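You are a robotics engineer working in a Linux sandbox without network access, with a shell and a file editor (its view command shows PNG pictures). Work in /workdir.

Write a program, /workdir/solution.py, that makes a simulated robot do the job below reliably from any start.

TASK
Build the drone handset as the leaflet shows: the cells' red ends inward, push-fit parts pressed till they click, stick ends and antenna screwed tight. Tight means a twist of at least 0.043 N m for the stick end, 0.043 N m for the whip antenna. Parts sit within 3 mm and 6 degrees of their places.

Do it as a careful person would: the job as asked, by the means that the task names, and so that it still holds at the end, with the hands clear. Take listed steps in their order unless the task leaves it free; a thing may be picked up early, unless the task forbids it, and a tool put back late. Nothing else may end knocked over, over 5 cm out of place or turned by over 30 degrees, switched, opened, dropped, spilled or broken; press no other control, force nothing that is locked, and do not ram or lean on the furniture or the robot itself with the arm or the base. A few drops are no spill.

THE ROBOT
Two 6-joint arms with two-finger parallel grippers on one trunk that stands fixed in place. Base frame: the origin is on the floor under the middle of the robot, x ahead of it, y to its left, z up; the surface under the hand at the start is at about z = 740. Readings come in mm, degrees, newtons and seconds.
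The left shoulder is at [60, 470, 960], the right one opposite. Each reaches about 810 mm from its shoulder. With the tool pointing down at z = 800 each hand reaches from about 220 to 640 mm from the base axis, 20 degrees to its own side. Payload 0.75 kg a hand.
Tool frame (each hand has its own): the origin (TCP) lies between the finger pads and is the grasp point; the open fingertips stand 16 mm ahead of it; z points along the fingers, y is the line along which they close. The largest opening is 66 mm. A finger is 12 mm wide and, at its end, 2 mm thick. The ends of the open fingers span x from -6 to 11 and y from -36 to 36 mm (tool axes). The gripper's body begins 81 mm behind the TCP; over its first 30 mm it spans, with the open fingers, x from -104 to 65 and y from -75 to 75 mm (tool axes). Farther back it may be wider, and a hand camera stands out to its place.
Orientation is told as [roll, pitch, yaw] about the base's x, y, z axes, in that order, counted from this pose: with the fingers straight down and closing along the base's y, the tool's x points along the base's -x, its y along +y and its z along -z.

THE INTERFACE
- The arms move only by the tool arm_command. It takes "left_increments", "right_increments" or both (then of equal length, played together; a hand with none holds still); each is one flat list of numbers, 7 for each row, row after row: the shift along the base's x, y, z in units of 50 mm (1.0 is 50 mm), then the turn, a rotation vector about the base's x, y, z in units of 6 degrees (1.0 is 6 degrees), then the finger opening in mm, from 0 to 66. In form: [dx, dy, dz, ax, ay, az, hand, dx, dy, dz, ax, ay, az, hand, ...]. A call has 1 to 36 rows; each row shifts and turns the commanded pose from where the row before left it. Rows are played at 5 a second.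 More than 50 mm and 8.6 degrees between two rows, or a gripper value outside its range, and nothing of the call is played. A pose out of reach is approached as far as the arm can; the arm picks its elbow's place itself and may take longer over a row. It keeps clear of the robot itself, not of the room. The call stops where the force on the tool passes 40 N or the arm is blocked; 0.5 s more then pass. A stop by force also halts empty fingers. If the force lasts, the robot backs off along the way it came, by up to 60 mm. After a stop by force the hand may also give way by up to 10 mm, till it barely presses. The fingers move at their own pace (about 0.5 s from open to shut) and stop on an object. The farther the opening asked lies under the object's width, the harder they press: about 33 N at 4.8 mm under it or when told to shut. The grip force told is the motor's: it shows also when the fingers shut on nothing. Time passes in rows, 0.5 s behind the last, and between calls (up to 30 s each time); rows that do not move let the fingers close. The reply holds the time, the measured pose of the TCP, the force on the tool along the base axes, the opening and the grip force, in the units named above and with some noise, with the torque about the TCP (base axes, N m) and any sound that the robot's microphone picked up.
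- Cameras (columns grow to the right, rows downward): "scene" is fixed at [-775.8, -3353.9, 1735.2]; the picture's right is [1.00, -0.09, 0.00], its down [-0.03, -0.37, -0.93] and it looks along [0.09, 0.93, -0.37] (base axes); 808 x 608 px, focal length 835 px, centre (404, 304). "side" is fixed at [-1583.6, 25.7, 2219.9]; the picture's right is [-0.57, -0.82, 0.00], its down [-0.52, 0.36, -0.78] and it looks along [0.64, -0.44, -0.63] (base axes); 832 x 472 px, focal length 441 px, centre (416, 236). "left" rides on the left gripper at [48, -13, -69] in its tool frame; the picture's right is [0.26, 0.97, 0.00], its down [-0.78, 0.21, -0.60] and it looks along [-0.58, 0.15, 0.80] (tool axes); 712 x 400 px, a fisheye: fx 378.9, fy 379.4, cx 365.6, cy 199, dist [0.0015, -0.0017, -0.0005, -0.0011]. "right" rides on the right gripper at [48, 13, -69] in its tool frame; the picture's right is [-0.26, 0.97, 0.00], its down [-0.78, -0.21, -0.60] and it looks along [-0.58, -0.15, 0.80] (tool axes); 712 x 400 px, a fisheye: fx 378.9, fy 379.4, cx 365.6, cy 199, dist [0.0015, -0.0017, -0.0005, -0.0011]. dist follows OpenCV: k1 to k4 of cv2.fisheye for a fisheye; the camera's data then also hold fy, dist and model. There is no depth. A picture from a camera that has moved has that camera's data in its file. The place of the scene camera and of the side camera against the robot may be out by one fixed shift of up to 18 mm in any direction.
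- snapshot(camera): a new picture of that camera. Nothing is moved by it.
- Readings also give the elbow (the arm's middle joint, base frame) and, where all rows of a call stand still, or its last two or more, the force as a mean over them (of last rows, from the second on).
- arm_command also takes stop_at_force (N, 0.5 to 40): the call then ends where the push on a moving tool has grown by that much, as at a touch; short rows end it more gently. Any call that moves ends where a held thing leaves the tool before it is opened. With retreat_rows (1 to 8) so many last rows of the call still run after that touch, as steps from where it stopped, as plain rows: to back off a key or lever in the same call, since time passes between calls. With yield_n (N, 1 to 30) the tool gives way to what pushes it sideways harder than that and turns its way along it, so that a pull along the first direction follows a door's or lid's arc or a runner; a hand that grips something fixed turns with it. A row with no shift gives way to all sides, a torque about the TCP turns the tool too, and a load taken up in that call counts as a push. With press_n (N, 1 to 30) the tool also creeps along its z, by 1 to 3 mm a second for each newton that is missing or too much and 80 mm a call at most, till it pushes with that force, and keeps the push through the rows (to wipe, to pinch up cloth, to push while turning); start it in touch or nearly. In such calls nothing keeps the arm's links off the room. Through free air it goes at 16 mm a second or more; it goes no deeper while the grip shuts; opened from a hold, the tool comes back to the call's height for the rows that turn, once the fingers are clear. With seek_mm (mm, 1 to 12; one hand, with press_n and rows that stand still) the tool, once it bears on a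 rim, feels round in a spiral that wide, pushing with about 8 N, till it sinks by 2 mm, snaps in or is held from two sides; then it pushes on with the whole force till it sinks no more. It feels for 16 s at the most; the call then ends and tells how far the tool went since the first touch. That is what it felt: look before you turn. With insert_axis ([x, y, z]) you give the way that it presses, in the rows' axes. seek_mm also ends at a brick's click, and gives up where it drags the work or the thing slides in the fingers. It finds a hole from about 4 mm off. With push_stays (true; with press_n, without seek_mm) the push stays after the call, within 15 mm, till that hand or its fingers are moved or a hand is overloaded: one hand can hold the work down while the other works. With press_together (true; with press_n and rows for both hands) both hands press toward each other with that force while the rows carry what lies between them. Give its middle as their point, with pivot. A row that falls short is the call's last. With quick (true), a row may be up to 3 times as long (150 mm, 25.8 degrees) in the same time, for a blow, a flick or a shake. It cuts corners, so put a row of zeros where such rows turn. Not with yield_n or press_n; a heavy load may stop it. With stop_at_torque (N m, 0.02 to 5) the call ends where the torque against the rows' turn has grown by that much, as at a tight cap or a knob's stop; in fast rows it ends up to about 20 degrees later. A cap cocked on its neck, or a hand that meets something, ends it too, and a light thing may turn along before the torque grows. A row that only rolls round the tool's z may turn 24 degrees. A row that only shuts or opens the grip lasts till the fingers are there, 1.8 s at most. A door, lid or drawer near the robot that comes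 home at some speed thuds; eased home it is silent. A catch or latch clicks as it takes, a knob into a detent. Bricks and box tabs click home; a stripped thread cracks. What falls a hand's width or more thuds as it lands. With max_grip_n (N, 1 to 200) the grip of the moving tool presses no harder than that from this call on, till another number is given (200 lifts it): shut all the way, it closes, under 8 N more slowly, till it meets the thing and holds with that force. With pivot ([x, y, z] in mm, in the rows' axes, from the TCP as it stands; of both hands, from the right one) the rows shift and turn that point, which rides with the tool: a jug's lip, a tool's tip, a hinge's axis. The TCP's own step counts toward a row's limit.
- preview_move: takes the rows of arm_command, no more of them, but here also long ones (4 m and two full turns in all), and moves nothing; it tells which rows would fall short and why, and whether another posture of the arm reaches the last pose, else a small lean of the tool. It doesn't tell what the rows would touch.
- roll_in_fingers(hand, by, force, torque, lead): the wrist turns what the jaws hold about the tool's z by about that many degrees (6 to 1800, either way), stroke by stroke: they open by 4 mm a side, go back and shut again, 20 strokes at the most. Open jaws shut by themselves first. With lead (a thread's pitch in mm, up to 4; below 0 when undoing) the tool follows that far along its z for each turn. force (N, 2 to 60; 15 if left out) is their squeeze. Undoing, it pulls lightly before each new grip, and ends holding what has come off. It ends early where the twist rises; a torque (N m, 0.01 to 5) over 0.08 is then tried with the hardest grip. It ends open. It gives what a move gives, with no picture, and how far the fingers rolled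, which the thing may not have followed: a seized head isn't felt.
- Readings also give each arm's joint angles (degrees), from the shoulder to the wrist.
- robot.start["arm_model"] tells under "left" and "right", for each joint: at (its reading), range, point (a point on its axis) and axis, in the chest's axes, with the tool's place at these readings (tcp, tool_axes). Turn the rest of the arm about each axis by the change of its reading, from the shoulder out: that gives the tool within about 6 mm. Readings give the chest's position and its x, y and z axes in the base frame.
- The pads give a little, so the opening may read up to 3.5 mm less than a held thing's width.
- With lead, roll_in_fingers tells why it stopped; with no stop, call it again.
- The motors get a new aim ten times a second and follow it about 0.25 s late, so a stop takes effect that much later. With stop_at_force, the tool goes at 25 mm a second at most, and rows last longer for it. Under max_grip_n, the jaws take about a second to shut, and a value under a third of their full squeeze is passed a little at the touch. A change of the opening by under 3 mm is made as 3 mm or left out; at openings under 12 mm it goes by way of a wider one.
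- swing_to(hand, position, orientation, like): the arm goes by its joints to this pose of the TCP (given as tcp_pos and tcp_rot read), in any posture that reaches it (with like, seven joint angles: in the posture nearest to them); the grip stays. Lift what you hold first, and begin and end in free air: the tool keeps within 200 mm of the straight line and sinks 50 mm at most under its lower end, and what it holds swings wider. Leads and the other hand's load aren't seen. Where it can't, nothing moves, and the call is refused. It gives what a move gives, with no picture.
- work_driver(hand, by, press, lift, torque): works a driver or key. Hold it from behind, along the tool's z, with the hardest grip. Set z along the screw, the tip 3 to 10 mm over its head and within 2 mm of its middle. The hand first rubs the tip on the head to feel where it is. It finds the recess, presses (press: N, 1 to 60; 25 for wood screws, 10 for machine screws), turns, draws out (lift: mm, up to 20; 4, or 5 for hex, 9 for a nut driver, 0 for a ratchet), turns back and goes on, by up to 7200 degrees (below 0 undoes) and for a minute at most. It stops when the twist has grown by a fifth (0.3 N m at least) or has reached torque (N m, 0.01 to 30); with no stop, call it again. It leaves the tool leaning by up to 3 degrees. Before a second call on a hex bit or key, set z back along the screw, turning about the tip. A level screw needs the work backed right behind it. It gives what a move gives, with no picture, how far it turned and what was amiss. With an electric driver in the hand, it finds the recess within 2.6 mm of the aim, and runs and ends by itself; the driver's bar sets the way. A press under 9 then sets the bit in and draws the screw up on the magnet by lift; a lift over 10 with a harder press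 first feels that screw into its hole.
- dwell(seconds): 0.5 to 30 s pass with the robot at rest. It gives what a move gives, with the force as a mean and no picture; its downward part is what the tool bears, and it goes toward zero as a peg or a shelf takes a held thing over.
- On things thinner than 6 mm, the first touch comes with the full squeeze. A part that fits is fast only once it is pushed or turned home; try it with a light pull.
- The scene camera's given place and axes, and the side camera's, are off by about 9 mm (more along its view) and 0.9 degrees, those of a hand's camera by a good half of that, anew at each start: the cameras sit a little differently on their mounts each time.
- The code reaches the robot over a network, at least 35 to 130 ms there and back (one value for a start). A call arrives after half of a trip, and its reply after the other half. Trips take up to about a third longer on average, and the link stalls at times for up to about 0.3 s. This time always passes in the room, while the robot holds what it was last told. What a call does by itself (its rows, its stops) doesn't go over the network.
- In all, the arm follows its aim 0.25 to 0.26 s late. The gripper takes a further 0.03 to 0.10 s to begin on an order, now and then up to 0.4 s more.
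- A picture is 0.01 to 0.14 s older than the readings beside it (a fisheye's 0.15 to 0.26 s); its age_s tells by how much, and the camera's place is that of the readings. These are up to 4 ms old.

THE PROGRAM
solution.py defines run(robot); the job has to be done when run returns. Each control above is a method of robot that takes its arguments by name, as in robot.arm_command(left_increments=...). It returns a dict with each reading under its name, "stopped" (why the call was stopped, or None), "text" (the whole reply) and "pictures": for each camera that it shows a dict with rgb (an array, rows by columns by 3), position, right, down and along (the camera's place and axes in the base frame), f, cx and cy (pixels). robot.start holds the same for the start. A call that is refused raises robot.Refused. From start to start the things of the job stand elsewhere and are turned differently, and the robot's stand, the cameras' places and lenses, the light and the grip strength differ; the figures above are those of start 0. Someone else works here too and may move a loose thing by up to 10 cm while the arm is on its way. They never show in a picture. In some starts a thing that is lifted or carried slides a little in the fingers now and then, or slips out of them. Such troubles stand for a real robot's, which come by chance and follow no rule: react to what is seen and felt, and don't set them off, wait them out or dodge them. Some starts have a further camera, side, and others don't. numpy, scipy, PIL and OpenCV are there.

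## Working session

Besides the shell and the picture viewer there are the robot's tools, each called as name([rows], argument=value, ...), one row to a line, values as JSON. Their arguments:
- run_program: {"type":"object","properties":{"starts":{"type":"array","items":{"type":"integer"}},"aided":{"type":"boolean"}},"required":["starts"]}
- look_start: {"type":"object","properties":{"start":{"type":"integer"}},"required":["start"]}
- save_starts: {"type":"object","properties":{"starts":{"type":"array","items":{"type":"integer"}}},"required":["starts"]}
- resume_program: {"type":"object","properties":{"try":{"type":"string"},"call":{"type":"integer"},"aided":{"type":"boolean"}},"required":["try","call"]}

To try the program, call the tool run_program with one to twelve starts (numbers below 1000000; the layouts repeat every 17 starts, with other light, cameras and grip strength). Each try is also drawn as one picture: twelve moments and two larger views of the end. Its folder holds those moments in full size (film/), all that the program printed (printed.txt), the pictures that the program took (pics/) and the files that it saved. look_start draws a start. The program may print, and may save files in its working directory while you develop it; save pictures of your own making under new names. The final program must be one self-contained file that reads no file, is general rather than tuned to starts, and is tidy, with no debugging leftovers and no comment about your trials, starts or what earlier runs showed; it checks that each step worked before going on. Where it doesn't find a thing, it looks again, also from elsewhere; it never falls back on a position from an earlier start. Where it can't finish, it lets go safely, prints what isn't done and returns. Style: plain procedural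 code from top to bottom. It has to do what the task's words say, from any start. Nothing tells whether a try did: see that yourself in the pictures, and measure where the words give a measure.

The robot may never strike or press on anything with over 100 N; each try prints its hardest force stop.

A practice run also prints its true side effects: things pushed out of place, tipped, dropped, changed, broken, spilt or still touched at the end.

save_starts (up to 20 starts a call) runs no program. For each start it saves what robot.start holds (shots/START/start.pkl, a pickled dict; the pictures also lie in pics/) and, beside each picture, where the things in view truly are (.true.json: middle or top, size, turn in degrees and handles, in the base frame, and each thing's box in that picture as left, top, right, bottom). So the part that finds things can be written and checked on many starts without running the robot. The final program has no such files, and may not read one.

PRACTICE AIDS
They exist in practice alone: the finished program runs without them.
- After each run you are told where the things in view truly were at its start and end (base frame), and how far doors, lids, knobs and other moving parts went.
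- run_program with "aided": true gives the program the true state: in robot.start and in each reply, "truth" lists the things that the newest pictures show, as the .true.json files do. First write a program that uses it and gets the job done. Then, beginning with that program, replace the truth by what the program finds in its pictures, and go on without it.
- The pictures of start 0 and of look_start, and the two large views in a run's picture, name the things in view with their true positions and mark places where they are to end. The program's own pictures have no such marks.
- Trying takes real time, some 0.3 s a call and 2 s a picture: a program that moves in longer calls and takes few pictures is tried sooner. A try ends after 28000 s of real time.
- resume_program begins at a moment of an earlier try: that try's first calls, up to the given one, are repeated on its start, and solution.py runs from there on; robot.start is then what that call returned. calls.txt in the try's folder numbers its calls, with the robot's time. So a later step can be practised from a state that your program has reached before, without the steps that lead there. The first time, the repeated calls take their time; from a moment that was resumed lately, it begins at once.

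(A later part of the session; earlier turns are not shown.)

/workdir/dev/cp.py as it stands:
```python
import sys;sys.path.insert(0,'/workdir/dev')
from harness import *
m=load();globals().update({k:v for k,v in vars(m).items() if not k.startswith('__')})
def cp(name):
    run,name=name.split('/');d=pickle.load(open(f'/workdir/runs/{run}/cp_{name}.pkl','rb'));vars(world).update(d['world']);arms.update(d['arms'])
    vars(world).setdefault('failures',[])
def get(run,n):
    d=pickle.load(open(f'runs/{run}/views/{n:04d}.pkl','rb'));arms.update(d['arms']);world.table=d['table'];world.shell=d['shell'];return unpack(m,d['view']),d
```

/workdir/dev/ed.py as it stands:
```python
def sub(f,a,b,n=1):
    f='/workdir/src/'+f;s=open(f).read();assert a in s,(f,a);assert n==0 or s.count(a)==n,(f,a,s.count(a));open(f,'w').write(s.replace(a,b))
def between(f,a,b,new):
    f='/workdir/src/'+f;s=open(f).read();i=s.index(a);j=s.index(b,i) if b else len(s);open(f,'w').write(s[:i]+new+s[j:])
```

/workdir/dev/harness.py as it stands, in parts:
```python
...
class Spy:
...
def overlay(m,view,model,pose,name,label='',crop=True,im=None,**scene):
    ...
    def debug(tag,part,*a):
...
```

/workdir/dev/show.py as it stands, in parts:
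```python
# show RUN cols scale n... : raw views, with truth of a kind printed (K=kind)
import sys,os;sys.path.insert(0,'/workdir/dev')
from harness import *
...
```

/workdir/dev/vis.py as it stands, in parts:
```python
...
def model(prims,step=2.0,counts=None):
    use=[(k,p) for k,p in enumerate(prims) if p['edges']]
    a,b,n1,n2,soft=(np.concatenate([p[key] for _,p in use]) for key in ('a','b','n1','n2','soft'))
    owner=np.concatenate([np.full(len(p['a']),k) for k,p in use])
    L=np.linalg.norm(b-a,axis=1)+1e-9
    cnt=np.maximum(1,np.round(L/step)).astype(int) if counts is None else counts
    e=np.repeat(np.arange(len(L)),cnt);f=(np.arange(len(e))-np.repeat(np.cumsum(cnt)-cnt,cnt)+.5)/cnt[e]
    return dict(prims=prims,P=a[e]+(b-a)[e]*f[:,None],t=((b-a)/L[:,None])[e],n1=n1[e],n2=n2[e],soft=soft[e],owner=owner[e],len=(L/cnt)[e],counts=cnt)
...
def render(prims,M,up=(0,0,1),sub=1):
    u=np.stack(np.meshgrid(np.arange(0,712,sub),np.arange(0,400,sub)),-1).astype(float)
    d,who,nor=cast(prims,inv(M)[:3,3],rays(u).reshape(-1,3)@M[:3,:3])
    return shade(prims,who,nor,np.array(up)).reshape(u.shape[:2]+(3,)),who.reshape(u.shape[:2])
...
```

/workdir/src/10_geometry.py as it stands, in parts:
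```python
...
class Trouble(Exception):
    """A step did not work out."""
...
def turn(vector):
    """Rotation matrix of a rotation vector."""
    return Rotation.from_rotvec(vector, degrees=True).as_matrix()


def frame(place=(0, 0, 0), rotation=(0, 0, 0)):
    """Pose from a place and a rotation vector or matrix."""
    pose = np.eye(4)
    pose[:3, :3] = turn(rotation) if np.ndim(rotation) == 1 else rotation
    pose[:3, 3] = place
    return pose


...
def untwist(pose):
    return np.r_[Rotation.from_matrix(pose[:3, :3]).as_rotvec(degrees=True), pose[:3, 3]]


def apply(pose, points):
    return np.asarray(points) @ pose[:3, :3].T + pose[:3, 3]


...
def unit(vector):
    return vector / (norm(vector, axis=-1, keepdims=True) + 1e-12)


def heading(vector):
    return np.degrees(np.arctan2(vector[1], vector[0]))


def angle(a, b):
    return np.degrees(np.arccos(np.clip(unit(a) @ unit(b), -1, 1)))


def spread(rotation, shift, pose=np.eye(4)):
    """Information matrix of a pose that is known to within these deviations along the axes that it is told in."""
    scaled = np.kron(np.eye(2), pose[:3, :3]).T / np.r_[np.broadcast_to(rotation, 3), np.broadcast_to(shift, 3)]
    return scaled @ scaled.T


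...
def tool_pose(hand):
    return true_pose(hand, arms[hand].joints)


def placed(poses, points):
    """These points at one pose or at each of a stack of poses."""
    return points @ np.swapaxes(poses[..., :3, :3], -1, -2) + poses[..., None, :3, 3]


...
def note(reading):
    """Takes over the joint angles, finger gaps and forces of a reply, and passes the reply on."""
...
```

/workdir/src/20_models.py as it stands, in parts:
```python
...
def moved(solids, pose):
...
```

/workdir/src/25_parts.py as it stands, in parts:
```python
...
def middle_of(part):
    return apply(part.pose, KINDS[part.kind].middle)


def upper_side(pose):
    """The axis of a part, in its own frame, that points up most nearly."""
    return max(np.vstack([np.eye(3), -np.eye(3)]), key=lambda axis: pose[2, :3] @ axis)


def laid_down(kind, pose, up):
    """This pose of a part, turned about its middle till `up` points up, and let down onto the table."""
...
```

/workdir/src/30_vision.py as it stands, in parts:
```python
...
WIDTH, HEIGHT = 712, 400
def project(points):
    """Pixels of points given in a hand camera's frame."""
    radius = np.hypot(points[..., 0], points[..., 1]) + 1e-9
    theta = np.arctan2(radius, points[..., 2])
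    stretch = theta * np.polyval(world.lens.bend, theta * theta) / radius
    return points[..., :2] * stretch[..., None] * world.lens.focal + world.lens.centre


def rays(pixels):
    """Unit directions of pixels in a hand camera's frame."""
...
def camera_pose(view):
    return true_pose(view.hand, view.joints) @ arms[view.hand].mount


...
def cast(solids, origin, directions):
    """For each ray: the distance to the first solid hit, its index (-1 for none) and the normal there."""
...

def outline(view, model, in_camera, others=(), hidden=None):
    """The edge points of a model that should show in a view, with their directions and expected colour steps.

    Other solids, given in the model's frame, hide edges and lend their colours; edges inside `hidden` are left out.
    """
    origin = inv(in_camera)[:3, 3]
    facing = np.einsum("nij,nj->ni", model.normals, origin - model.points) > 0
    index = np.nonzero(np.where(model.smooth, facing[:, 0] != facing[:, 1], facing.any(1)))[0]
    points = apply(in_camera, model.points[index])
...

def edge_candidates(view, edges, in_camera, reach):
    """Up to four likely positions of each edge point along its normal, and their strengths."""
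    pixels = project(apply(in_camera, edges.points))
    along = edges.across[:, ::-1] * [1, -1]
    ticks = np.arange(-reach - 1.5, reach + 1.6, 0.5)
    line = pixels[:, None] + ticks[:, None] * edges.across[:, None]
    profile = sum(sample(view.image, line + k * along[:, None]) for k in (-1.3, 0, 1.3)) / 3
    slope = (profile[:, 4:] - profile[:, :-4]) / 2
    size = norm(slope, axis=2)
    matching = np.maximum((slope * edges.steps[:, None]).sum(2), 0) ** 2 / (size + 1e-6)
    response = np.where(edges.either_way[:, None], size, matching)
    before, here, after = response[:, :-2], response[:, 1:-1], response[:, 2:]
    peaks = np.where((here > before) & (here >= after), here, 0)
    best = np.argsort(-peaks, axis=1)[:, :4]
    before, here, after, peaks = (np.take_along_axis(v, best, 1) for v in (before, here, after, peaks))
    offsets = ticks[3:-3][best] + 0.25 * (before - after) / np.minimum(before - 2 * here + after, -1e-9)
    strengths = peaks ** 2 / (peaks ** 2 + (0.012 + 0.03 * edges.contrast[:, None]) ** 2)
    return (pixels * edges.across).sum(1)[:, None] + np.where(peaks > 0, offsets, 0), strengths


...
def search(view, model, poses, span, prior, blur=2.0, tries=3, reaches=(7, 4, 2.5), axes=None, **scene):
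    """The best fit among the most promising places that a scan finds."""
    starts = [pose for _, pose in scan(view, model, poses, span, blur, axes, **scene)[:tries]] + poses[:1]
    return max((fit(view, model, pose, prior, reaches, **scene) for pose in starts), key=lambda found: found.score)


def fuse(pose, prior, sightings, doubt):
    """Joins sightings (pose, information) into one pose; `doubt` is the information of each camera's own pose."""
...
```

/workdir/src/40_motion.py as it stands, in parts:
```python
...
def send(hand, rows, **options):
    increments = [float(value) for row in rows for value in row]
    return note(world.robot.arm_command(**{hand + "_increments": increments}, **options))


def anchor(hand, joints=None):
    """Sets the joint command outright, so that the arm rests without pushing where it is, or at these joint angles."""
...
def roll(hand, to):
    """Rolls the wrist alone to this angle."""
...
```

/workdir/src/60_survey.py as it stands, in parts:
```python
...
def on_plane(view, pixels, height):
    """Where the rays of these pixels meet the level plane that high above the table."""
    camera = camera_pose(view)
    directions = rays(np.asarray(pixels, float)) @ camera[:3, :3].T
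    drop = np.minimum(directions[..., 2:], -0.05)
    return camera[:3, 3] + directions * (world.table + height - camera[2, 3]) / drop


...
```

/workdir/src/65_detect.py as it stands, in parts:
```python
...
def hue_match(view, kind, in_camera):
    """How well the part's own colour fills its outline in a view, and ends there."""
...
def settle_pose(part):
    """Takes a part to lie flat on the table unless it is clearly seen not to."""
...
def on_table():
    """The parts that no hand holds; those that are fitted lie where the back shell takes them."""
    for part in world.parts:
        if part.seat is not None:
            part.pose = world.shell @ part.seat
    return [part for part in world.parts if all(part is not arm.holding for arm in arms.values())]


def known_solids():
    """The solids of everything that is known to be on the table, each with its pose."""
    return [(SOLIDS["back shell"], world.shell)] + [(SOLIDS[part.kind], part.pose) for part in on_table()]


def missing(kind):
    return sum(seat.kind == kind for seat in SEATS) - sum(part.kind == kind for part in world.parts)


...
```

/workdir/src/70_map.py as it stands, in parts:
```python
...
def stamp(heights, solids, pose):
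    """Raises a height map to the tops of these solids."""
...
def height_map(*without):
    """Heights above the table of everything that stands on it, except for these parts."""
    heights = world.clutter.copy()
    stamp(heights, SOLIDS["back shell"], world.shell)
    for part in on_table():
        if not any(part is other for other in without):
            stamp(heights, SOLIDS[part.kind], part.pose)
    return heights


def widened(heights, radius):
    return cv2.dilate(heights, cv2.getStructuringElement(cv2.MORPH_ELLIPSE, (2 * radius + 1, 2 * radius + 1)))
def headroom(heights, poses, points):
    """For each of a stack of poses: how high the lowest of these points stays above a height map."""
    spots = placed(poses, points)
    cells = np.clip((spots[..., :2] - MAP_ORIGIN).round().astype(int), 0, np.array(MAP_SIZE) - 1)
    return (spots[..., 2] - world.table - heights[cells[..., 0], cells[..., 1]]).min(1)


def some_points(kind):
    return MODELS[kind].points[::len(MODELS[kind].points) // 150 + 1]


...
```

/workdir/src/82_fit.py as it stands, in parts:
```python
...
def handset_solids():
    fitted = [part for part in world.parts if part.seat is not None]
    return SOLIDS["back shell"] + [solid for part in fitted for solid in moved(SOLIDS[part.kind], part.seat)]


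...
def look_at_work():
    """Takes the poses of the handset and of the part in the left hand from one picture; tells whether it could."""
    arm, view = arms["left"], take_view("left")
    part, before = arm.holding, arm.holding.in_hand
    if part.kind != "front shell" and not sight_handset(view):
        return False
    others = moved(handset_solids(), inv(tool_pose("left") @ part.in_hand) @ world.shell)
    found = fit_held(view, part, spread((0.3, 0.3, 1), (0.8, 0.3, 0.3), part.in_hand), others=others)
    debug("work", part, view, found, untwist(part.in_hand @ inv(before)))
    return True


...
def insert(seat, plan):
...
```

```bash
cd /workdir && cp -r src src_bak1 && cat > /tmp/e1.py <<'E'
import sys;sys.path.insert(0,'/workdir/dev')
from ed import *
between('30_vision.py','def outline(','def edge_candidates','''def render(view, solids, in_camera, pixels):
    """For each pixel: the distance to the solid seen there, whether that is shiny, and its colour as it is lit."""
    distance, which, normal = cast(solids, inv(in_camera)[:3, 3], rays(pixels) @ in_camera[:3, :3])
    light = np.where(which < 0, 1, 0.5 + 0.5 * np.clip(normal @ (camera_pose(view) @ in_camera)[2, :3], -0.3, 1))
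    colours = [solid.colour for solid in solids] + [TABLE]
    return np.c_[distance, np.array([colour == STEEL for colour in colours])[which], np.array(colours)[which] * light[:, None]]


def outline(view, model, in_camera, others=(), hidden=None):
    """The edge points of a model that should show in a view, with their directions and expected colour steps.

    Other solids, given in the base frame, hide edges and lend their colours; edges inside `hidden` are left out.
    """
    facing = np.einsum("nij,nj->ni", model.normals, inv(in_camera)[:3, 3] - model.points) > 0
    index = np.nonzero(np.where(model.smooth, facing[:, 0] != facing[:, 1], facing.any(1)))[0]
    points = apply(in_camera, model.points[index])
    pixels = project(points)
    keep = (points[:, 2] > 5) & ((pixels > 4) & (pixels < [WIDTH - 5, HEIGHT - 5])).all(1)
    keep[keep] = ~(~view.free if hidden is None else hidden)[tuple(pixels[keep].round().astype(int).T[::-1])]
    index, points, pixels = index[keep], points[keep], pixels[keep]
    along = (project(points + 0.01 * model.tangents[index] @ in_camera[:3, :3].T) - pixels) / 0.01
    across = unit(along[:, ::-1] * [-1, 1])
    probes = np.vstack([pixels + step * across for step in (-0.05, 0.05, -1.2, 1.2)])
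    seen = render(view, model.solids, in_camera, probes)
    if others:
        round_about = render(view, others, inv(camera_pose(view)), probes)
        seen = np.where(round_about[:, :1] < seen[:, :1] - 0.5, round_about, seen)
    seen = seen.reshape(4, -1, 5)
    excess, shiny, colour = seen[:2, :, 0] - norm(points, axis=1), seen[2:, :, 1].any(0), seen[..., 2:]
    steps = colour[3] - colour[2]
    keep = ((np.abs(excess) < 1).any(0) & (excess.min(0) > -1)
            & (np.abs(colour[1] - colour[0]).max(1) > 0.04) & (np.abs(steps).max(1) > 0.04))
    contrast = norm(steps, axis=1)
    weights = np.minimum(norm(along, axis=1) * model.lengths[index], 8) / 4 * np.minimum(1, 0.3 + contrast / 0.3)
    return Record(points=model.points[index][keep], across=across[keep], weights=weights[keep], contrast=contrast[keep],
                  steps=unit(steps)[keep], either_way=(shiny & (contrast < 0.3))[keep])


''')
sub('82_fit.py','others = moved(handset_solids(), inv(tool_pose("left") @ part.in_hand) @ world.shell)','others = moved(handset_solids(), world.shell)')
between('65_detect.py','def known_solids','def missing','''def known_solids(*without):
    """The solids of everything that is known to be on the table, but for these parts, each with its pose."""
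    parts = [part for part in on_table() if not any(part is other for other in without)]
    return [(SOLIDS["back shell"], world.shell)] + [(SOLIDS[part.kind], part.pose) for part in parts]


def scenery(place, reach, *without):
    """The known solids round a place, but for those of these parts, in the base frame."""
    return [solid for solids, pose in known_solids(*without) for solid in moved(solids, pose)
            if norm(solid.middle - place) < reach + solid.radius]


''')
between('70_map.py','    stamp(heights, SOLIDS["back shell"], world.shell)','    return heights\n\n\ndef widened','''    for solids, pose in known_solids(*without):
        stamp(heights, solids, pose)
''')
sub('40_motion.py','''    return note(world.robot.arm_command(**{hand + "_increments": increments}, **options))
''','''    reply, arm = note(world.robot.arm_command(**{hand + "_increments": increments}, **options)), arms[hand]
    if arm.holding and arm.gap < 0.8:
        part, arm.holding = arm.holding, None
        part.pose = tool_pose(hand) @ part.in_hand
        anchor(hand)
        raise Trouble("the %s slipped out of the fingers" % part.kind)
    return reply
''')
E
python3 /tmp/e1.py && cat > src/72_strays.py <<'E'


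# ---------------------------------------------------------------- finding a part that has gone astray

WOOD = (0.62, 0.45, 0.25)


def surface(kind):
    """Points spread over the outside of a kind of part, with their normals and the index of their colours."""
    solids, corners, chance = SOLIDS[kind], MODELS[kind].points, np.random.default_rng(0)
    colours, found = sorted({solid.colour for solid in solids}), []
    for eye in 400 * unit(chance.normal(size=(80, 3))):
        directions = unit(chance.uniform(corners.min(0), corners.max(0), (3, 3)) - eye)
        found += [np.r_[eye + distance * direction, normal, colours.index(solids[k].colour)]
                  for direction, distance, k, normal in zip(directions, *cast(solids, eye, directions)) if k >= 0]
    found = np.array(found)[:140]
    return Record(points=found[:, :3], normals=found[:, 3:6], index=found[:, 6].astype(int), colours=colours)


def unlike(image, colour, darkest):
    """How far, from 0 to 1, each pixel is from a colour that may be in light or shade."""
    shade = np.clip(image.sum(-1, keepdims=True) / np.sum(colour, -1, keepdims=True), darkest, 1.2)
    squares = (np.log((np.maximum(image, 0) + 0.05) / (shade * colour + 0.05)) ** 2).sum(-1)
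    return squares / (squares + 0.07)


def evidence(view, colours, others):
    """For every second pixel: how much better each colour explains it than these solids do, and their distance."""
    pixels = np.moveaxis(np.mgrid[:HEIGHT:2, :WIDTH:2][::-1], 0, -1)
    seen = render(view, others, inv(camera_pose(view)), pixels.reshape(-1, 2)).reshape(*pixels.shape[:2], 5)
    image = view.image[::2, ::2]
    known = np.min([unlike(image, np.roll(seen[..., 2:], shift, (0, 1)), 0.6)
                    for shift in itertools.product((-1, 0, 1), repeat=2)], axis=0)
    known = np.where(np.isinf(seen[..., 0]), np.minimum(known, unlike(image, np.array(WOOD), 0.45)), known)
    gains = np.array([(known - unlike(image, np.array(colour), 0.4)) * view.free[::2, ::2] for colour in colours])
    return Record(to_camera=inv(camera_pose(view)), gains=np.pad(gains, ((0, 0), (1, 1), (1, 1))),
                  distances=np.pad(seen[..., 0], 1))


def support(skin, clues, poses):
    """For each of a stack of poses of a part: the mean evidence at the points of it that face the cameras."""
    total = 0
    for clue in clues:
        in_camera = clue.to_camera @ poses
        points = placed(in_camera, skin.points)
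        distances = norm(points, axis=2)
        facing = np.maximum(0, -(skin.normals @ np.swapaxes(in_camera[:, :3, :3], 1, 2) * points).sum(2) / distances)
        column, row = np.moveaxis(np.clip(project(points) / 2 + 1.5, 0, [WIDTH // 2 + 1, HEIGHT // 2 + 1]).astype(int), -1, 0)
        gains = clue.gains[skin.index, row, column] * (distances < clue.distances[row, column] + 3)
        total = total + (facing * gains).sum(1) / facing.sum(1)
    return total / len(clues)


def likely_poses(kind, place, clues):
    """Poses of a part, resting on the table or on something round a place, that the colours in the views speak for."""
    skin, heights, chance = surface(kind), height_map(), np.random.default_rng(0)
    middle, extent = skin.points.mean(0), some_points(kind)[::2]

    def rated(rotations, middles):
        poses = np.tile(np.eye(4), (len(middles), 1, 1))
        poses[:, :3, :3], poses[:, :3, 3] = rotations, middles - rotations @ middle
        free = headroom(heights, poses, extent)
        poses[:, 2, 3] -= free - np.clip(free, np.maximum(-7, free - headroom(0 * heights, poses, extent)), 1)
        return poses, support(skin, clues, poses)

    resting = np.array([turn(degrees * axis) for axis, degrees in ((X, 0), (X, 180), (X, 90), (X, -90), (Y, 90), (Y, -90))])
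    tries = [rated(turn(chance.uniform(0, 360, (3000, 1)) * Z) @ turn(chance.normal(0, lean, (3000, 3))) @ np.tile(resting, (500, 1, 1)),
                   place + chance.uniform(-reach, reach, (3000, 3)) * [1, 1, 0] + 99 * Z)
             for lean in (0, 0, 8, 20) for reach in (45, 90, 140)]
    poses, rates = (np.concatenate(column) for column in zip(*tries))
    for count, step in ((600, 4), (300, 3), (150, 2), (100, 1.2), (100, 0.7)):
        best = np.argsort(-rates)[:count]
        poses, rates = poses[best], rates[best]
        for _ in range(3000 // count * 2):
            changed, new = rated(turn(chance.normal(0, 3 * step, (count, 3))) @ poses[:, :3, :3],
                                 placed(poses, middle[None])[:, 0] + chance.normal(0, step, (count, 3)))
            poses[new > rates], rates = changed[new > rates], np.maximum(new, rates)
    return skin, poses[np.argsort(-rates)]


def same_pose(kind, a, b, millimetres, degrees):
    """Whether a part lies nearly alike at two poses."""
    symmetry = KINDS[kind].symmetry
    if kind == "cell":
        turned_by = angle(a[:3, 0], b[:3, 0])
    else:
        yaw = heading((inv(a) @ b)[:, 0]) * symmetry
        turned_by = max(angle(a[:3, 2], b[:3, 2]), abs((yaw + 180) % 360 - 180) / max(symmetry, 1))
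    return norm(apply(a, KINDS[kind].middle) - apply(b, KINDS[kind].middle)) < millimetres and turned_by < degrees


def find_stray(kind, guess, views):
    """Looks for a part that is at this pose or lies anyhow within a hand's length of it; gives it, or None."""
    place = apply(guess, KINDS[kind].middle)
    others = scenery(place, 220)
    clues = [evidence(view, surface(kind).colours, others) for view in views]
    skin, poses = likely_poses(kind, place, clues)
    starts = [guess]
    for pose in poses:
        if len(starts) < 12 and not any(same_pose(kind, pose, start, 4, 12) for start in starts[1:]):
            starts.append(pose)
    parts = []
    for pose in starts:
        others = scenery(apply(pose, KINDS[kind].middle), 90)
        pose, fits = fit_views(kind, pose, views, others=others)
        edges, colours = np.mean([found.score for found in fits]), support(skin, clues, pose[None])[0]
        parts.append(Record(kind=kind, pose=pose, seat=None, places=[], merit=edges + colours, edges=edges, colours=colours))
    best = max(parts, key=lambda part: part.merit)
    debug("stray", None, kind, [(round(p.edges, 2), round(p.colours, 2)) for p in parts], untwist(best.pose))
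    world.strays = parts
    return best if best.edges > 0.25 and best.colours > 0.05 else None
E
cat > /tmp/e2.py <<'E'
import sys;sys.path.insert(0,'/workdir/dev')
from ed import *
between('65_detect.py','def confirm(','def examine','''def fit_views(kind, start, views, **scene):
    """Fits a part to several views together; gives its pose and the fit in each view."""
    pose, prior = start, spread(5, (4, 4, 3), start)
    for span in (7, 1):
        fits = [search(view, MODELS[kind], [inv(camera_pose(view)) @ pose], span, prior, 1.5, 2, (4, 2.5), **scene)
                for view in views]
        sightings = [(camera_pose(view) @ found.in_camera, found.information) for view, found in zip(views, fits)]
        pose = fuse(start, spread(10, 8), sightings, spread(0.7, 1.2))
    return pose, fits


def confirm(kind, start, views):
    """The part that several views show near a pose, with a merit between 0 and 1."""
    pose, fits = fit_views(kind, start, views)
    merits = [found.score * hue_match(view, kind, found.in_camera) for view, found in zip(views, fits)]
    merit = np.mean(sorted(merits)[-3:]) * (1 if len(views) > 1 else 0.9)
    return Record(kind=kind, pose=pose, seat=None, places=[], merit=merit)


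''')
E
python3 /tmp/e2.py; grep -n "left the tool" runs/040_start0/trace.txt runs/040_start5/trace.txt | cut -c1-60; ./ts 040_start0 325 400 | head -20;  ./ts 040_start5 318 380 | head -20
```

```text
runs/040_start0/trace.txt:403:[334]   arm_ l 7  [316.2, 26.3
runs/040_start0/trace.txt:2052:[1753]   arm_ l 2  [488.2, 15
runs/040_start5/trace.txt:376:[325]   arm_ l 10  [395.5, 296
[328] # close speaker 0.67 0.64 [-0.1 -0.1 0 -1 0.8 0.9] TRUE 315 25 740 155 0
[333] # gripped [0 -0.1 -0.1 0.6 -0.8 -1.1] 24.2 26
[334] >> stopped in row 7 (left hand): the held thing left the tool; the commanded pose is now the measured one stopped in row 7 (left hand): the held thing left the tool
[335] # TROUBLE the speaker could not be lifted
[322] # gripped [0.1 0 0.4 0.2 -0.5 -0.3] 16.8 17.6
[324] # hand cell 0.7 [0 0.7 -0.7 0.6 0 -0.6] TRUE 411 75 768 -90 31
[325] >> stopped in row 10 (left hand): the held thing left the tool; the commanded pose is now the measured one stopped in row 10 (left hand): the held thing left the to
[326] # TROUBLE the arm was stopped on its way
```

```bash
cd /workdir && ls runs/040_start0/views | awk '$1>"0334" && $1<"0350"' | tr '\n' ' '; ls runs/040_start5/views | awk '$1>"0324" && $1<"0345"' | tr '\n' ' '; echo; grep CHECKPOINT runs/040_start0/trace.txt | head -16 | tr '\n' ' '; echo;  grep CHECKPOINT runs/040_start5/trace.txt | head -14 | tr '\n' ' '
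cat > dev/stray.py <<'E'
import sys;sys.path.insert(0,'/workdir/dev')
from cp import *
m.debug=lambda *a:None
def show(views,part,name='/tmp/m.jpg',clues=None):
    ims=[]
    for v in views:
        ic=inv(camera_pose(v))@part.pose
        im=overlay(m,v,MODELS[part.kind],ic,None,others=m.scenery(middle_of(part),90))
        u=(project(apply(inv(camera_pose(v)),middle_of(part)))*2).astype(int)
        im=np.pad(im,((200,200),(200,200),(0,0)))[u[1]+50:u[1]+350,u[0]:u[0]+400][::-1,::-1]
        ims.append(cv2.resize(im,(400,300)) if im.size else np.zeros((300,400,3),np.uint8))
    while len(ims)<3: ims.append(ims[0]*0)
    return np.hstack(ims[:3])
def test(run,check,ns,kind,place):
    cp(f'{run}/{check}');parts=world.parts;views=[get(run,n)[0] for n in ns];d=get(run,ns[0])[1]
    for a in arms.values(): a.holding=None
    c=[p for p in parts if p.kind==kind and p.seat is None];lost=min(c,key=lambda p:norm(p.pose[:2,3]-place[2:]))
    world.parts=[p for p in parts if p is not lost];t=time.time()
    r=m.find_stray(kind,frame((*place[:2],790)),views);best=max(world.strays,key=lambda p:p.merit)
    print(kind,bool(r),round(time.time()-t,1),[(round(float(p.edges),2),round(float(p.colours),2)) for p in world.strays],middle_of(best),best.pose[2,:3])
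    print([(t['centre'],t['tilt']) for t in d['truth'] if t['name'].endswith(kind)])
    return show(views,best)
E
```

```text
0337.pkl 0339.pkl 0341.pkl 0344.pkl 0346.pkl 0348.pkl 0324.pkl 0328.pkl 0330.pkl 0332.pkl 0335.pkl 0337.pkl 0339.pkl 0341.pkl 0343.pkl 
[103] CHECKPOINT cal [103] CHECKPOINT stock [116] CHECKPOINT shell [123] CHECKPOINT held0 [138] CHECKPOINT done0 [145] CHECKPOINT held1 [160] CHECKPOINT done1 [184] CHECKPOINT held2 [200] CHECKPOINT done2 [226] CHECKPOINT held3 [243] CHECKPOINT done3 [251] CHECKPOINT held4 [267] CHECKPOINT done4 [292] CHECKPOINT held5 [310] CHECKPOINT done5 [621] CHECKPOINT done6 
[103] CHECKPOINT cal [103] CHECKPOINT stock [115] CHECKPOINT shell [124] CHECKPOINT held0 [140] CHECKPOINT done0 [167] CHECKPOINT held1 [181] CHECKPOINT done1 [191] CHECKPOINT held2 [209] CHECKPOINT done2 [237] CHECKPOINT held3 [254] CHECKPOINT done3 [279] CHECKPOINT held4 [295] CHECKPOINT done4 [324] CHECKPOINT held5 
```

```bash
cd /workdir && cat > /tmp/t.py <<'E'
import sys;sys.path.insert(0,'/workdir/dev')
from stray import *
a=test('040_start0','done5',[337,339,341],'speaker',(316,26,316,26))
b=test('040_start5','held5',[328,330,332],'cell',(395,296,411,75))
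cv2.imwrite('/tmp/m.jpg',np.vstack([a,b]))
E
python3 /tmp/t.py
```

```text
speaker False 9.8 [(0.04, -0.65), (0.23, 0.24), (0.17, 0.24), (0.23, 0.22), (0.17, 0.19), (0.25, 0.19), (0.2, 0.2), (0.17, 0.2), (0.11, 0.17), (0.17, 0.22), (0.16, 0.15), (0.17, 0.15)] [228.3  137.4  754.08] [-0.93 -0.15 -0.33]
[([351.0, 43.0, 745.0], 180)]Traceback (most recent call last):
  File "/tmp/t.py", line 4, in <module>
    b=test('040_start5','held5',[328,330,332],'cell',(395,296,411,75))
  File "/workdir/dev/stray.py", line 17, in test
    c=[p for p in parts if p.kind==kind and p.seat is None];lost=min(c,key=lambda p:norm(p.pose[:2,3]-place[2:]))
                                                                 ~~~^^^^^^^^^^^^^^^^^^^^^^^^^^^^^^^^^^^^^^^^^^^^^
ValueError: min() iterable argument is empty
```

View /tmp/m.jpg

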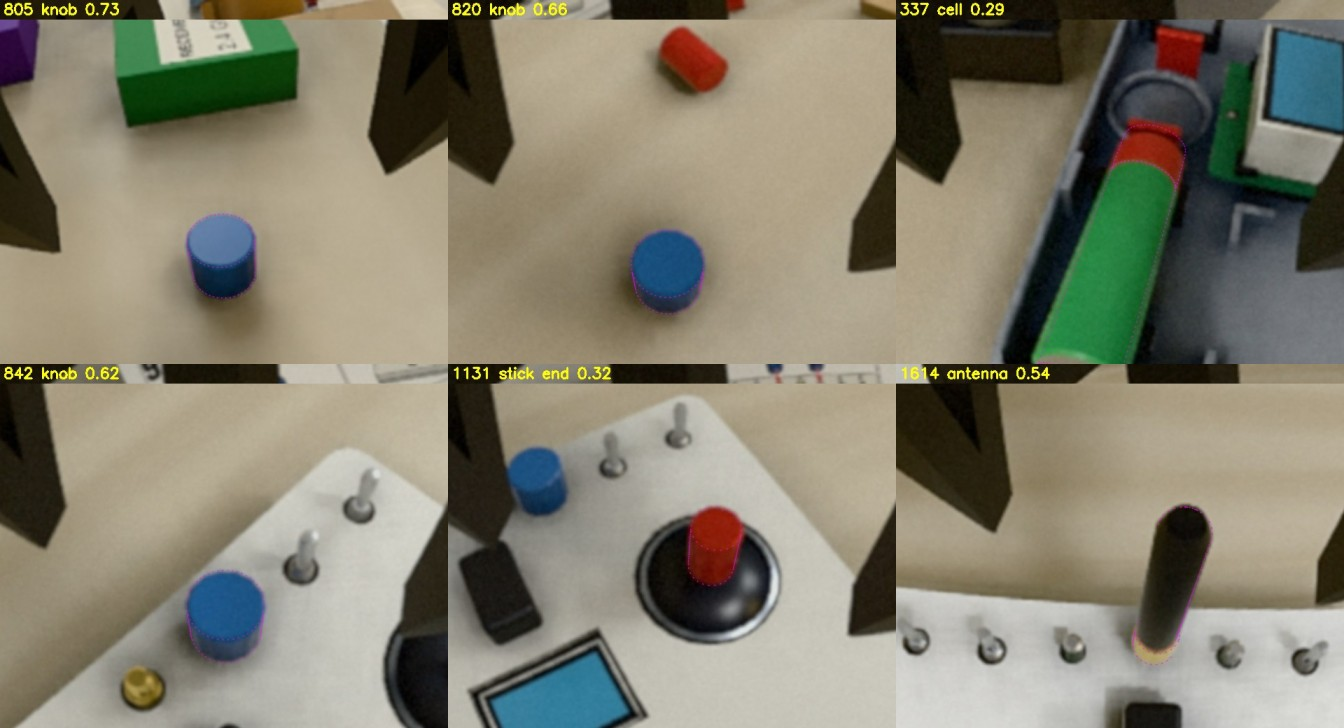

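```bash
cd /workdir && cat > /tmp/t.py <<'E'
import sys;sys.path.insert(0,'/workdir/dev')
from stray import *
rows=[]
for args in (('040_start0','done5',[337,339,341],'speaker',(316,26,316,26)),('040_start5','done4',[328,330,332],'cell',(395,296,411,75))):
    a=test(*args);rows.append(a)
    v=get(args[0],args[2][1])[0];c=m.evidence(v,m.surface(args[3]).colours,m.scenery(np.r_[args[4][:2],760],220))
    ims=[cv2.resize((v.image[...,::-1].clip(0,1)*255).astype(np.uint8),(400,225))]+[cv2.resize(cv2.cvtColor(((g+1)*127).astype(np.uint8),cv2.COLOR_GRAY2BGR),(400,225)) for g in c.gains[:2]]
    rows.append(np.hstack([i[::-1,::-1] for i in ims]))
cv2.imwrite('/tmp/m.jpg',np.vstack(rows))
E
python3 /tmp/t.py
```

```text
speaker False 9.6 [(0.04, -0.65), (0.23, 0.24), (0.17, 0.24), (0.23, 0.22), (0.17, 0.19), (0.25, 0.19), (0.2, 0.2), (0.17, 0.2), (0.11, 0.17), (0.17, 0.22), (0.16, 0.15), (0.17, 0.15)] [228.3  137.4  754.08] [-0.93 -0.15 -0.33]
[([351.0, 43.0, 745.0], 180)]
cell True 12.8 [(0.13, -0.22), (0.25, 0.34), (0.29, 0.38), (0.22, 0.44), (0.18, 0.46), (0.26, 0.49), (0.25, 0.45), (0.42, 0.45), (0.16, 0.41), (0.16, 0.26), (0.2, 0.42), (0.45, 0.48)] [412.61 280.36 768.71] [-0.26 -0.84  0.47]
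[([415.0, 280.0, 766.0], 18), ([394.0, 194.0, 760.0], 1)]
```

View /tmp/m.jpg

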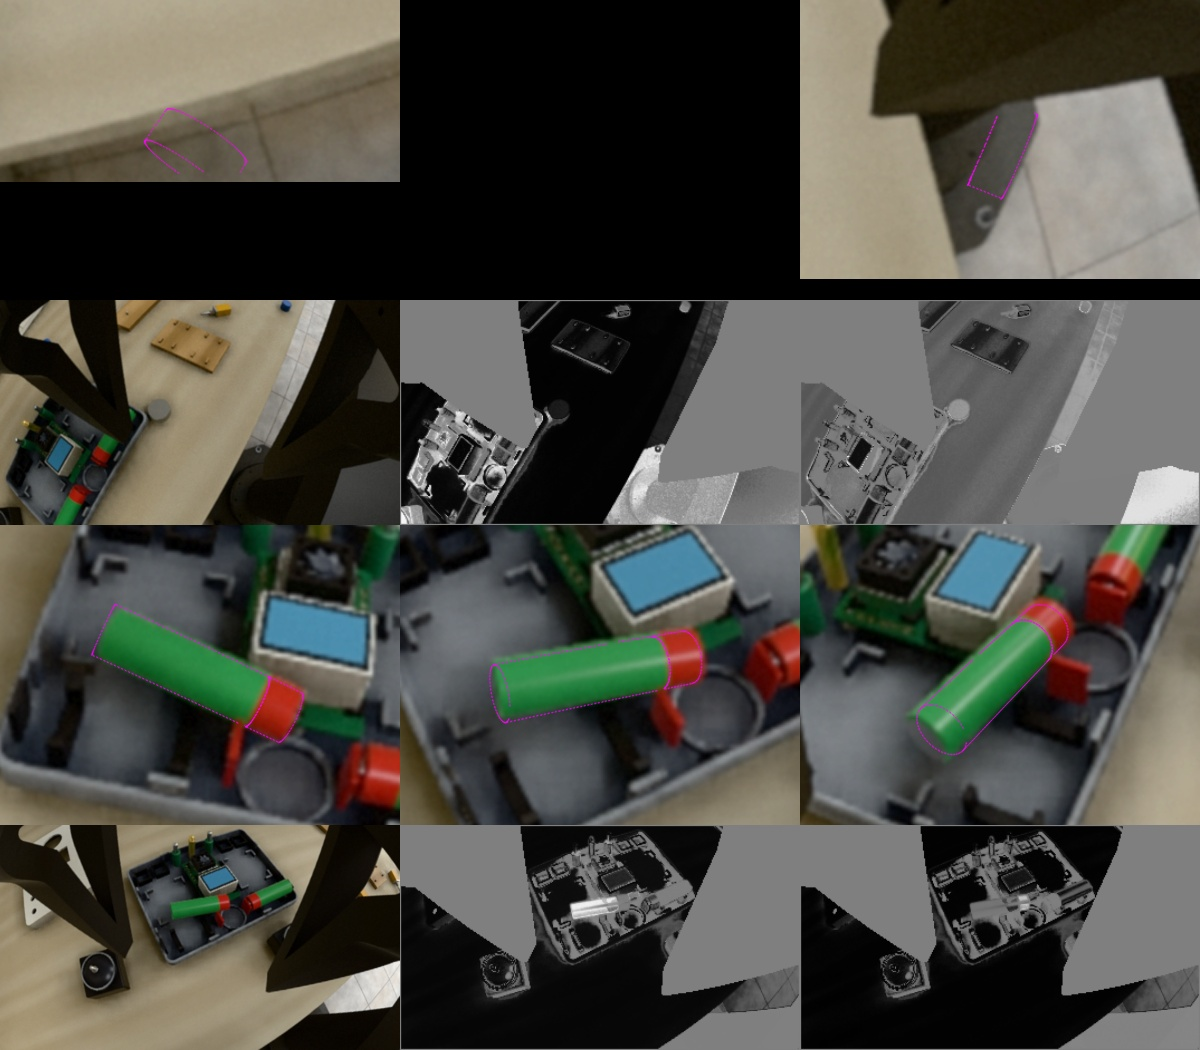

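```bash
cd /workdir && cat > /tmp/e3.py <<'E'
import sys;sys.path.insert(0,'/workdir/dev')
from ed import *
between('72_strays.py','def unlike(','def support','''def unlike(image, colour):
    """How far, from 0 to 1, each pixel is from a colour that may be in light or shade."""
    wanted = np.log(np.asarray(colour) + 0.05)
    ratio = np.log(np.maximum(image, 0) + 0.05) - wanted
    light = ratio.mean(-1)
    squares = ratio.var(-1) / (0.04 + 0.22 * wanted.std(-1)) ** 2 + (light / np.where(light > 0, 0.4, 0.8)) ** 2
    return squares / (squares + 1.5)


def evidence(view, colours, others):
    """For every second pixel: how much better each colour explains it than these solids do, and their distance."""
    pixels = np.moveaxis(np.mgrid[:HEIGHT:2, :WIDTH:2][::-1], 0, -1)
    seen = render(view, others, inv(camera_pose(view)), pixels.reshape(-1, 2)).reshape(*pixels.shape[:2], 5)
    image = cv2.GaussianBlur(view.image, (0, 0), 0.8)[::2, ::2]
    known = np.min([unlike(image, np.roll(seen[..., 2:], shift, (0, 1)))
                    for shift in itertools.product((-1, 0, 1), repeat=2)], axis=0)
    known = np.where(np.isinf(seen[..., 0]), np.minimum(known, unlike(image, WOOD)), known)
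    counted = view.free[::2, ::2] & (on_plane(view, pixels, 0)[..., 0] > TABLE_EDGE)
    gains = np.array([(known - unlike(image, 0.85 * np.array(colour))) * counted for colour in colours])
    return Record(to_camera=inv(camera_pose(view)), gains=np.pad(gains, ((0, 0), (1, 1), (1, 1))),
                  distances=np.pad(seen[..., 0], 1))


''')
sub('72_strays.py','WOOD = (0.62, 0.45, 0.25)','WOOD = (0.62, 0.45, 0.25)\nTABLE_EDGE = 262')
E
python3 /tmp/e3.py; python3 /tmp/t.py; python3 - <<'E'
import sys;sys.path.insert(0,'/workdir/dev')
from cp import *
cp('040_start0/done5');v,d=get('040_start0',339)
w=v.hues==HUES.index('wood');print(np.median(v.image[w&v.free],0))
for x in range(230,290,5):
    u=project(apply(inv(camera_pose(v)),[x,-30,world.table])).astype(int);print(x,v.image[u[1],u[0]],end=' ')
E
```

```text
speaker True 14.4 [(0.04, -0.81), (0.38, 0.36), (0.4, 0.34), (0.38, 0.28), (0.29, 0.31), (0.26, 0.35), (0.35, 0.36), (0.25, 0.24), (0.34, 0.3), (0.25, 0.24), (0.41, 0.2), (0.49, 0.28)] [351.12  40.62 745.09] [-0.24  0.29 -0.92]
[([351.0, 43.0, 745.0], 180)]
cell True 15.6 [(0.13, -0.19), (0.22, 0.57), (0.19, 0.61), (0.18, 0.53), (0.2, 0.59), (0.23, 0.49), (0.18, 0.58), (0.21, 0.58), (0.19, 0.55), (0.14, 0.62), (0.42, 0.57), (0.34, 0.58)] [415.27 278.34 763.86] [ 0.1 -0.8  0.6]
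[([415.0, 280.0, 766.0], 18), ([394.0, 194.0, 760.0], 1)]
[0.56 0.44 0.24]
230 [0.54 0.53 0.51] 235 [0.53 0.52 0.5 ] 240 [0.54 0.53 0.51] 245 [0.58 0.54 0.46] 250 [0.61 0.57 0.46] 255 [0.61 0.56 0.46] 260 [0.62 0.58 0.48] 265 [0.64 0.59 0.49] 270 [0.63 0.59 0.49] 275 [0.61 0.57 0.47] 280 [0.61 0.56 0.46] 285 [0.61 0.56 0.46] 
```

View /tmp/m.jpg

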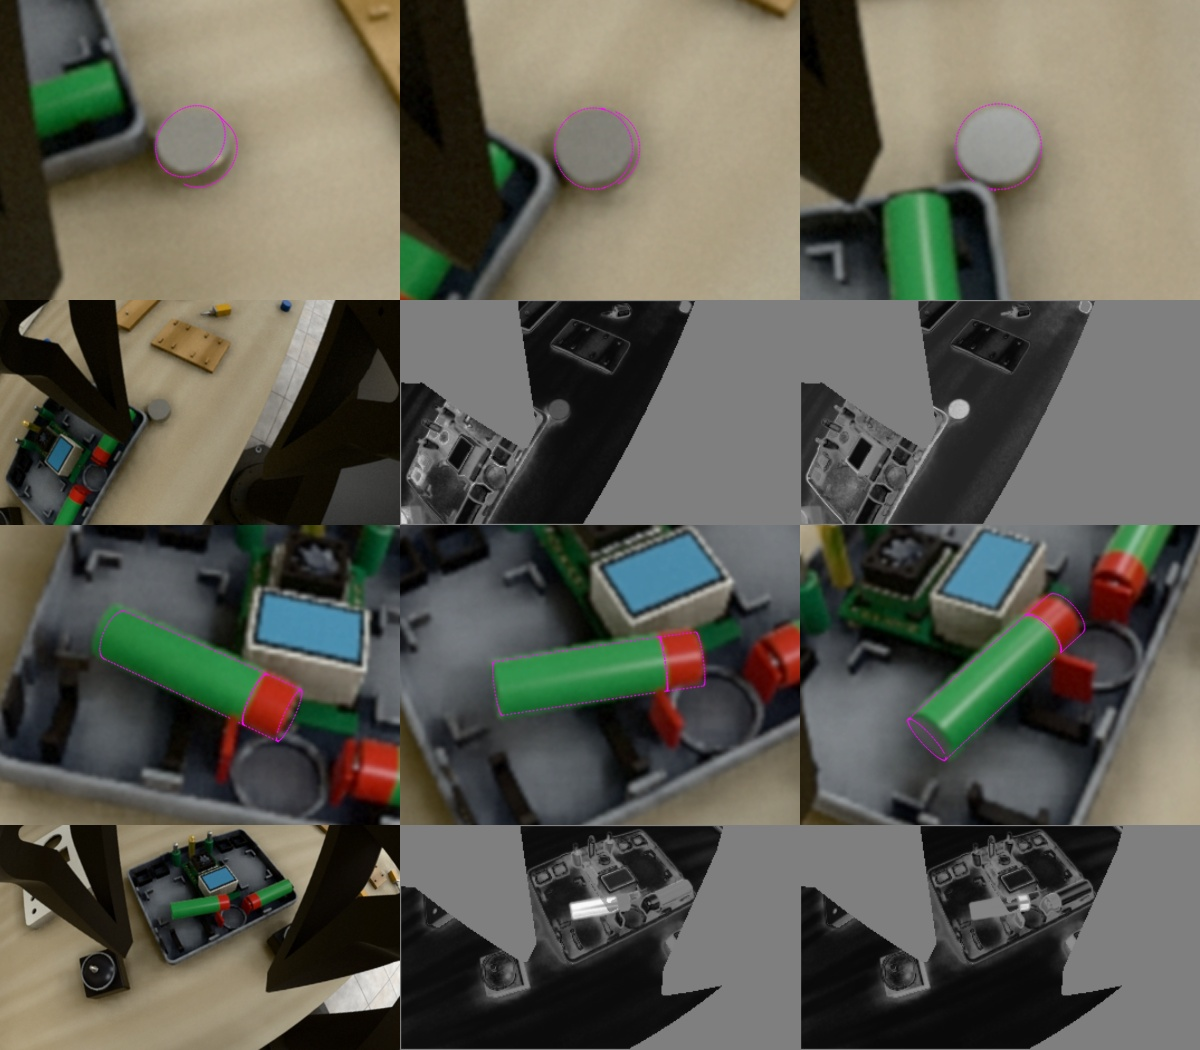

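```bash
cd /workdir && cat > /tmp/e3.py <<'E'
import sys;sys.path.insert(0,'/workdir/dev')
from ed import *
sub('72_strays.py','total = total + (facing * gains).sum(1) / facing.sum(1)','total = total + 4 * (facing * gains).mean(1)')
sub('72_strays.py','the mean evidence at the points of it that face the cameras','how much evidence its outside covers in the views')
sub('72_strays.py','return poses, support(skin, clues, poses)','return poses, support(skin, clues, poses) - 0.003 * placed(poses, middle[None])[:, 0, 2]')
sub('72_strays.py','WOOD = (0.62, 0.45, 0.25)\nTABLE_EDGE = 262','WOOD = (0.57, 0.44, 0.24)\nTABLE_EDGE = 252')
between('72_strays.py','    starts = [guess]',None,'''    starts = []
    for pose in poses:
        if len(starts) < 8 and not any(same_pose(kind, pose, start, 4, 12) for start in starts):
            starts.append(pose)

    def refined(pose):
        pose, fits = fit_views(kind, pose, views, others=scenery(apply(pose, KINDS[kind].middle), 90))
        part = Record(kind=kind, pose=pose, seat=None, places=[], edges=np.mean([found.score for found in fits]),
                      colours=support(skin, clues, pose[None])[0])
        settle_pose(part)
        part.merit = part.edges + part.colours + 0.08 * part.flat
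        return part

    parts = [refined(pose) for pose in [guess] + starts + [laid_down(kind, pose, upper_side(pose)) for pose in starts[:4]]]
    for _ in range(3):
        parts = sorted(parts, key=lambda part: -part.merit)[:3]
        parts += [refined(part.pose) for part in parts]
    best = max(parts, key=lambda part: part.merit)
    debug("stray", None, kind, [(round(p.edges, 2), round(p.colours, 2)) for p in parts], untwist(best.pose))
    world.strays = parts
    return best if best.edges > 0.25 and best.colours > 0.05 else None
''')
E
python3 /tmp/e3.py; python3 /tmp/t.py
```

```text
speaker True 19.5 [(0.72, 0.12), (0.72, 0.12), (0.72, 0.12), (0.72, 0.12), (0.72, 0.12), (0.72, 0.12)] [351.    42.19 744.01] [ 0.  0. -1.]
[([351.0, 43.0, 745.0], 180)]
cell True 21.9 [(0.55, 0.86), (0.49, 0.83), (0.43, 0.85), (0.49, 0.69), (0.49, 0.68), (0.47, 0.69)] [415.18 279.02 764.71] [-0.05  0.    1.  ]
[([415.0, 280.0, 766.0], 18), ([394.0, 194.0, 760.0], 1)]
```

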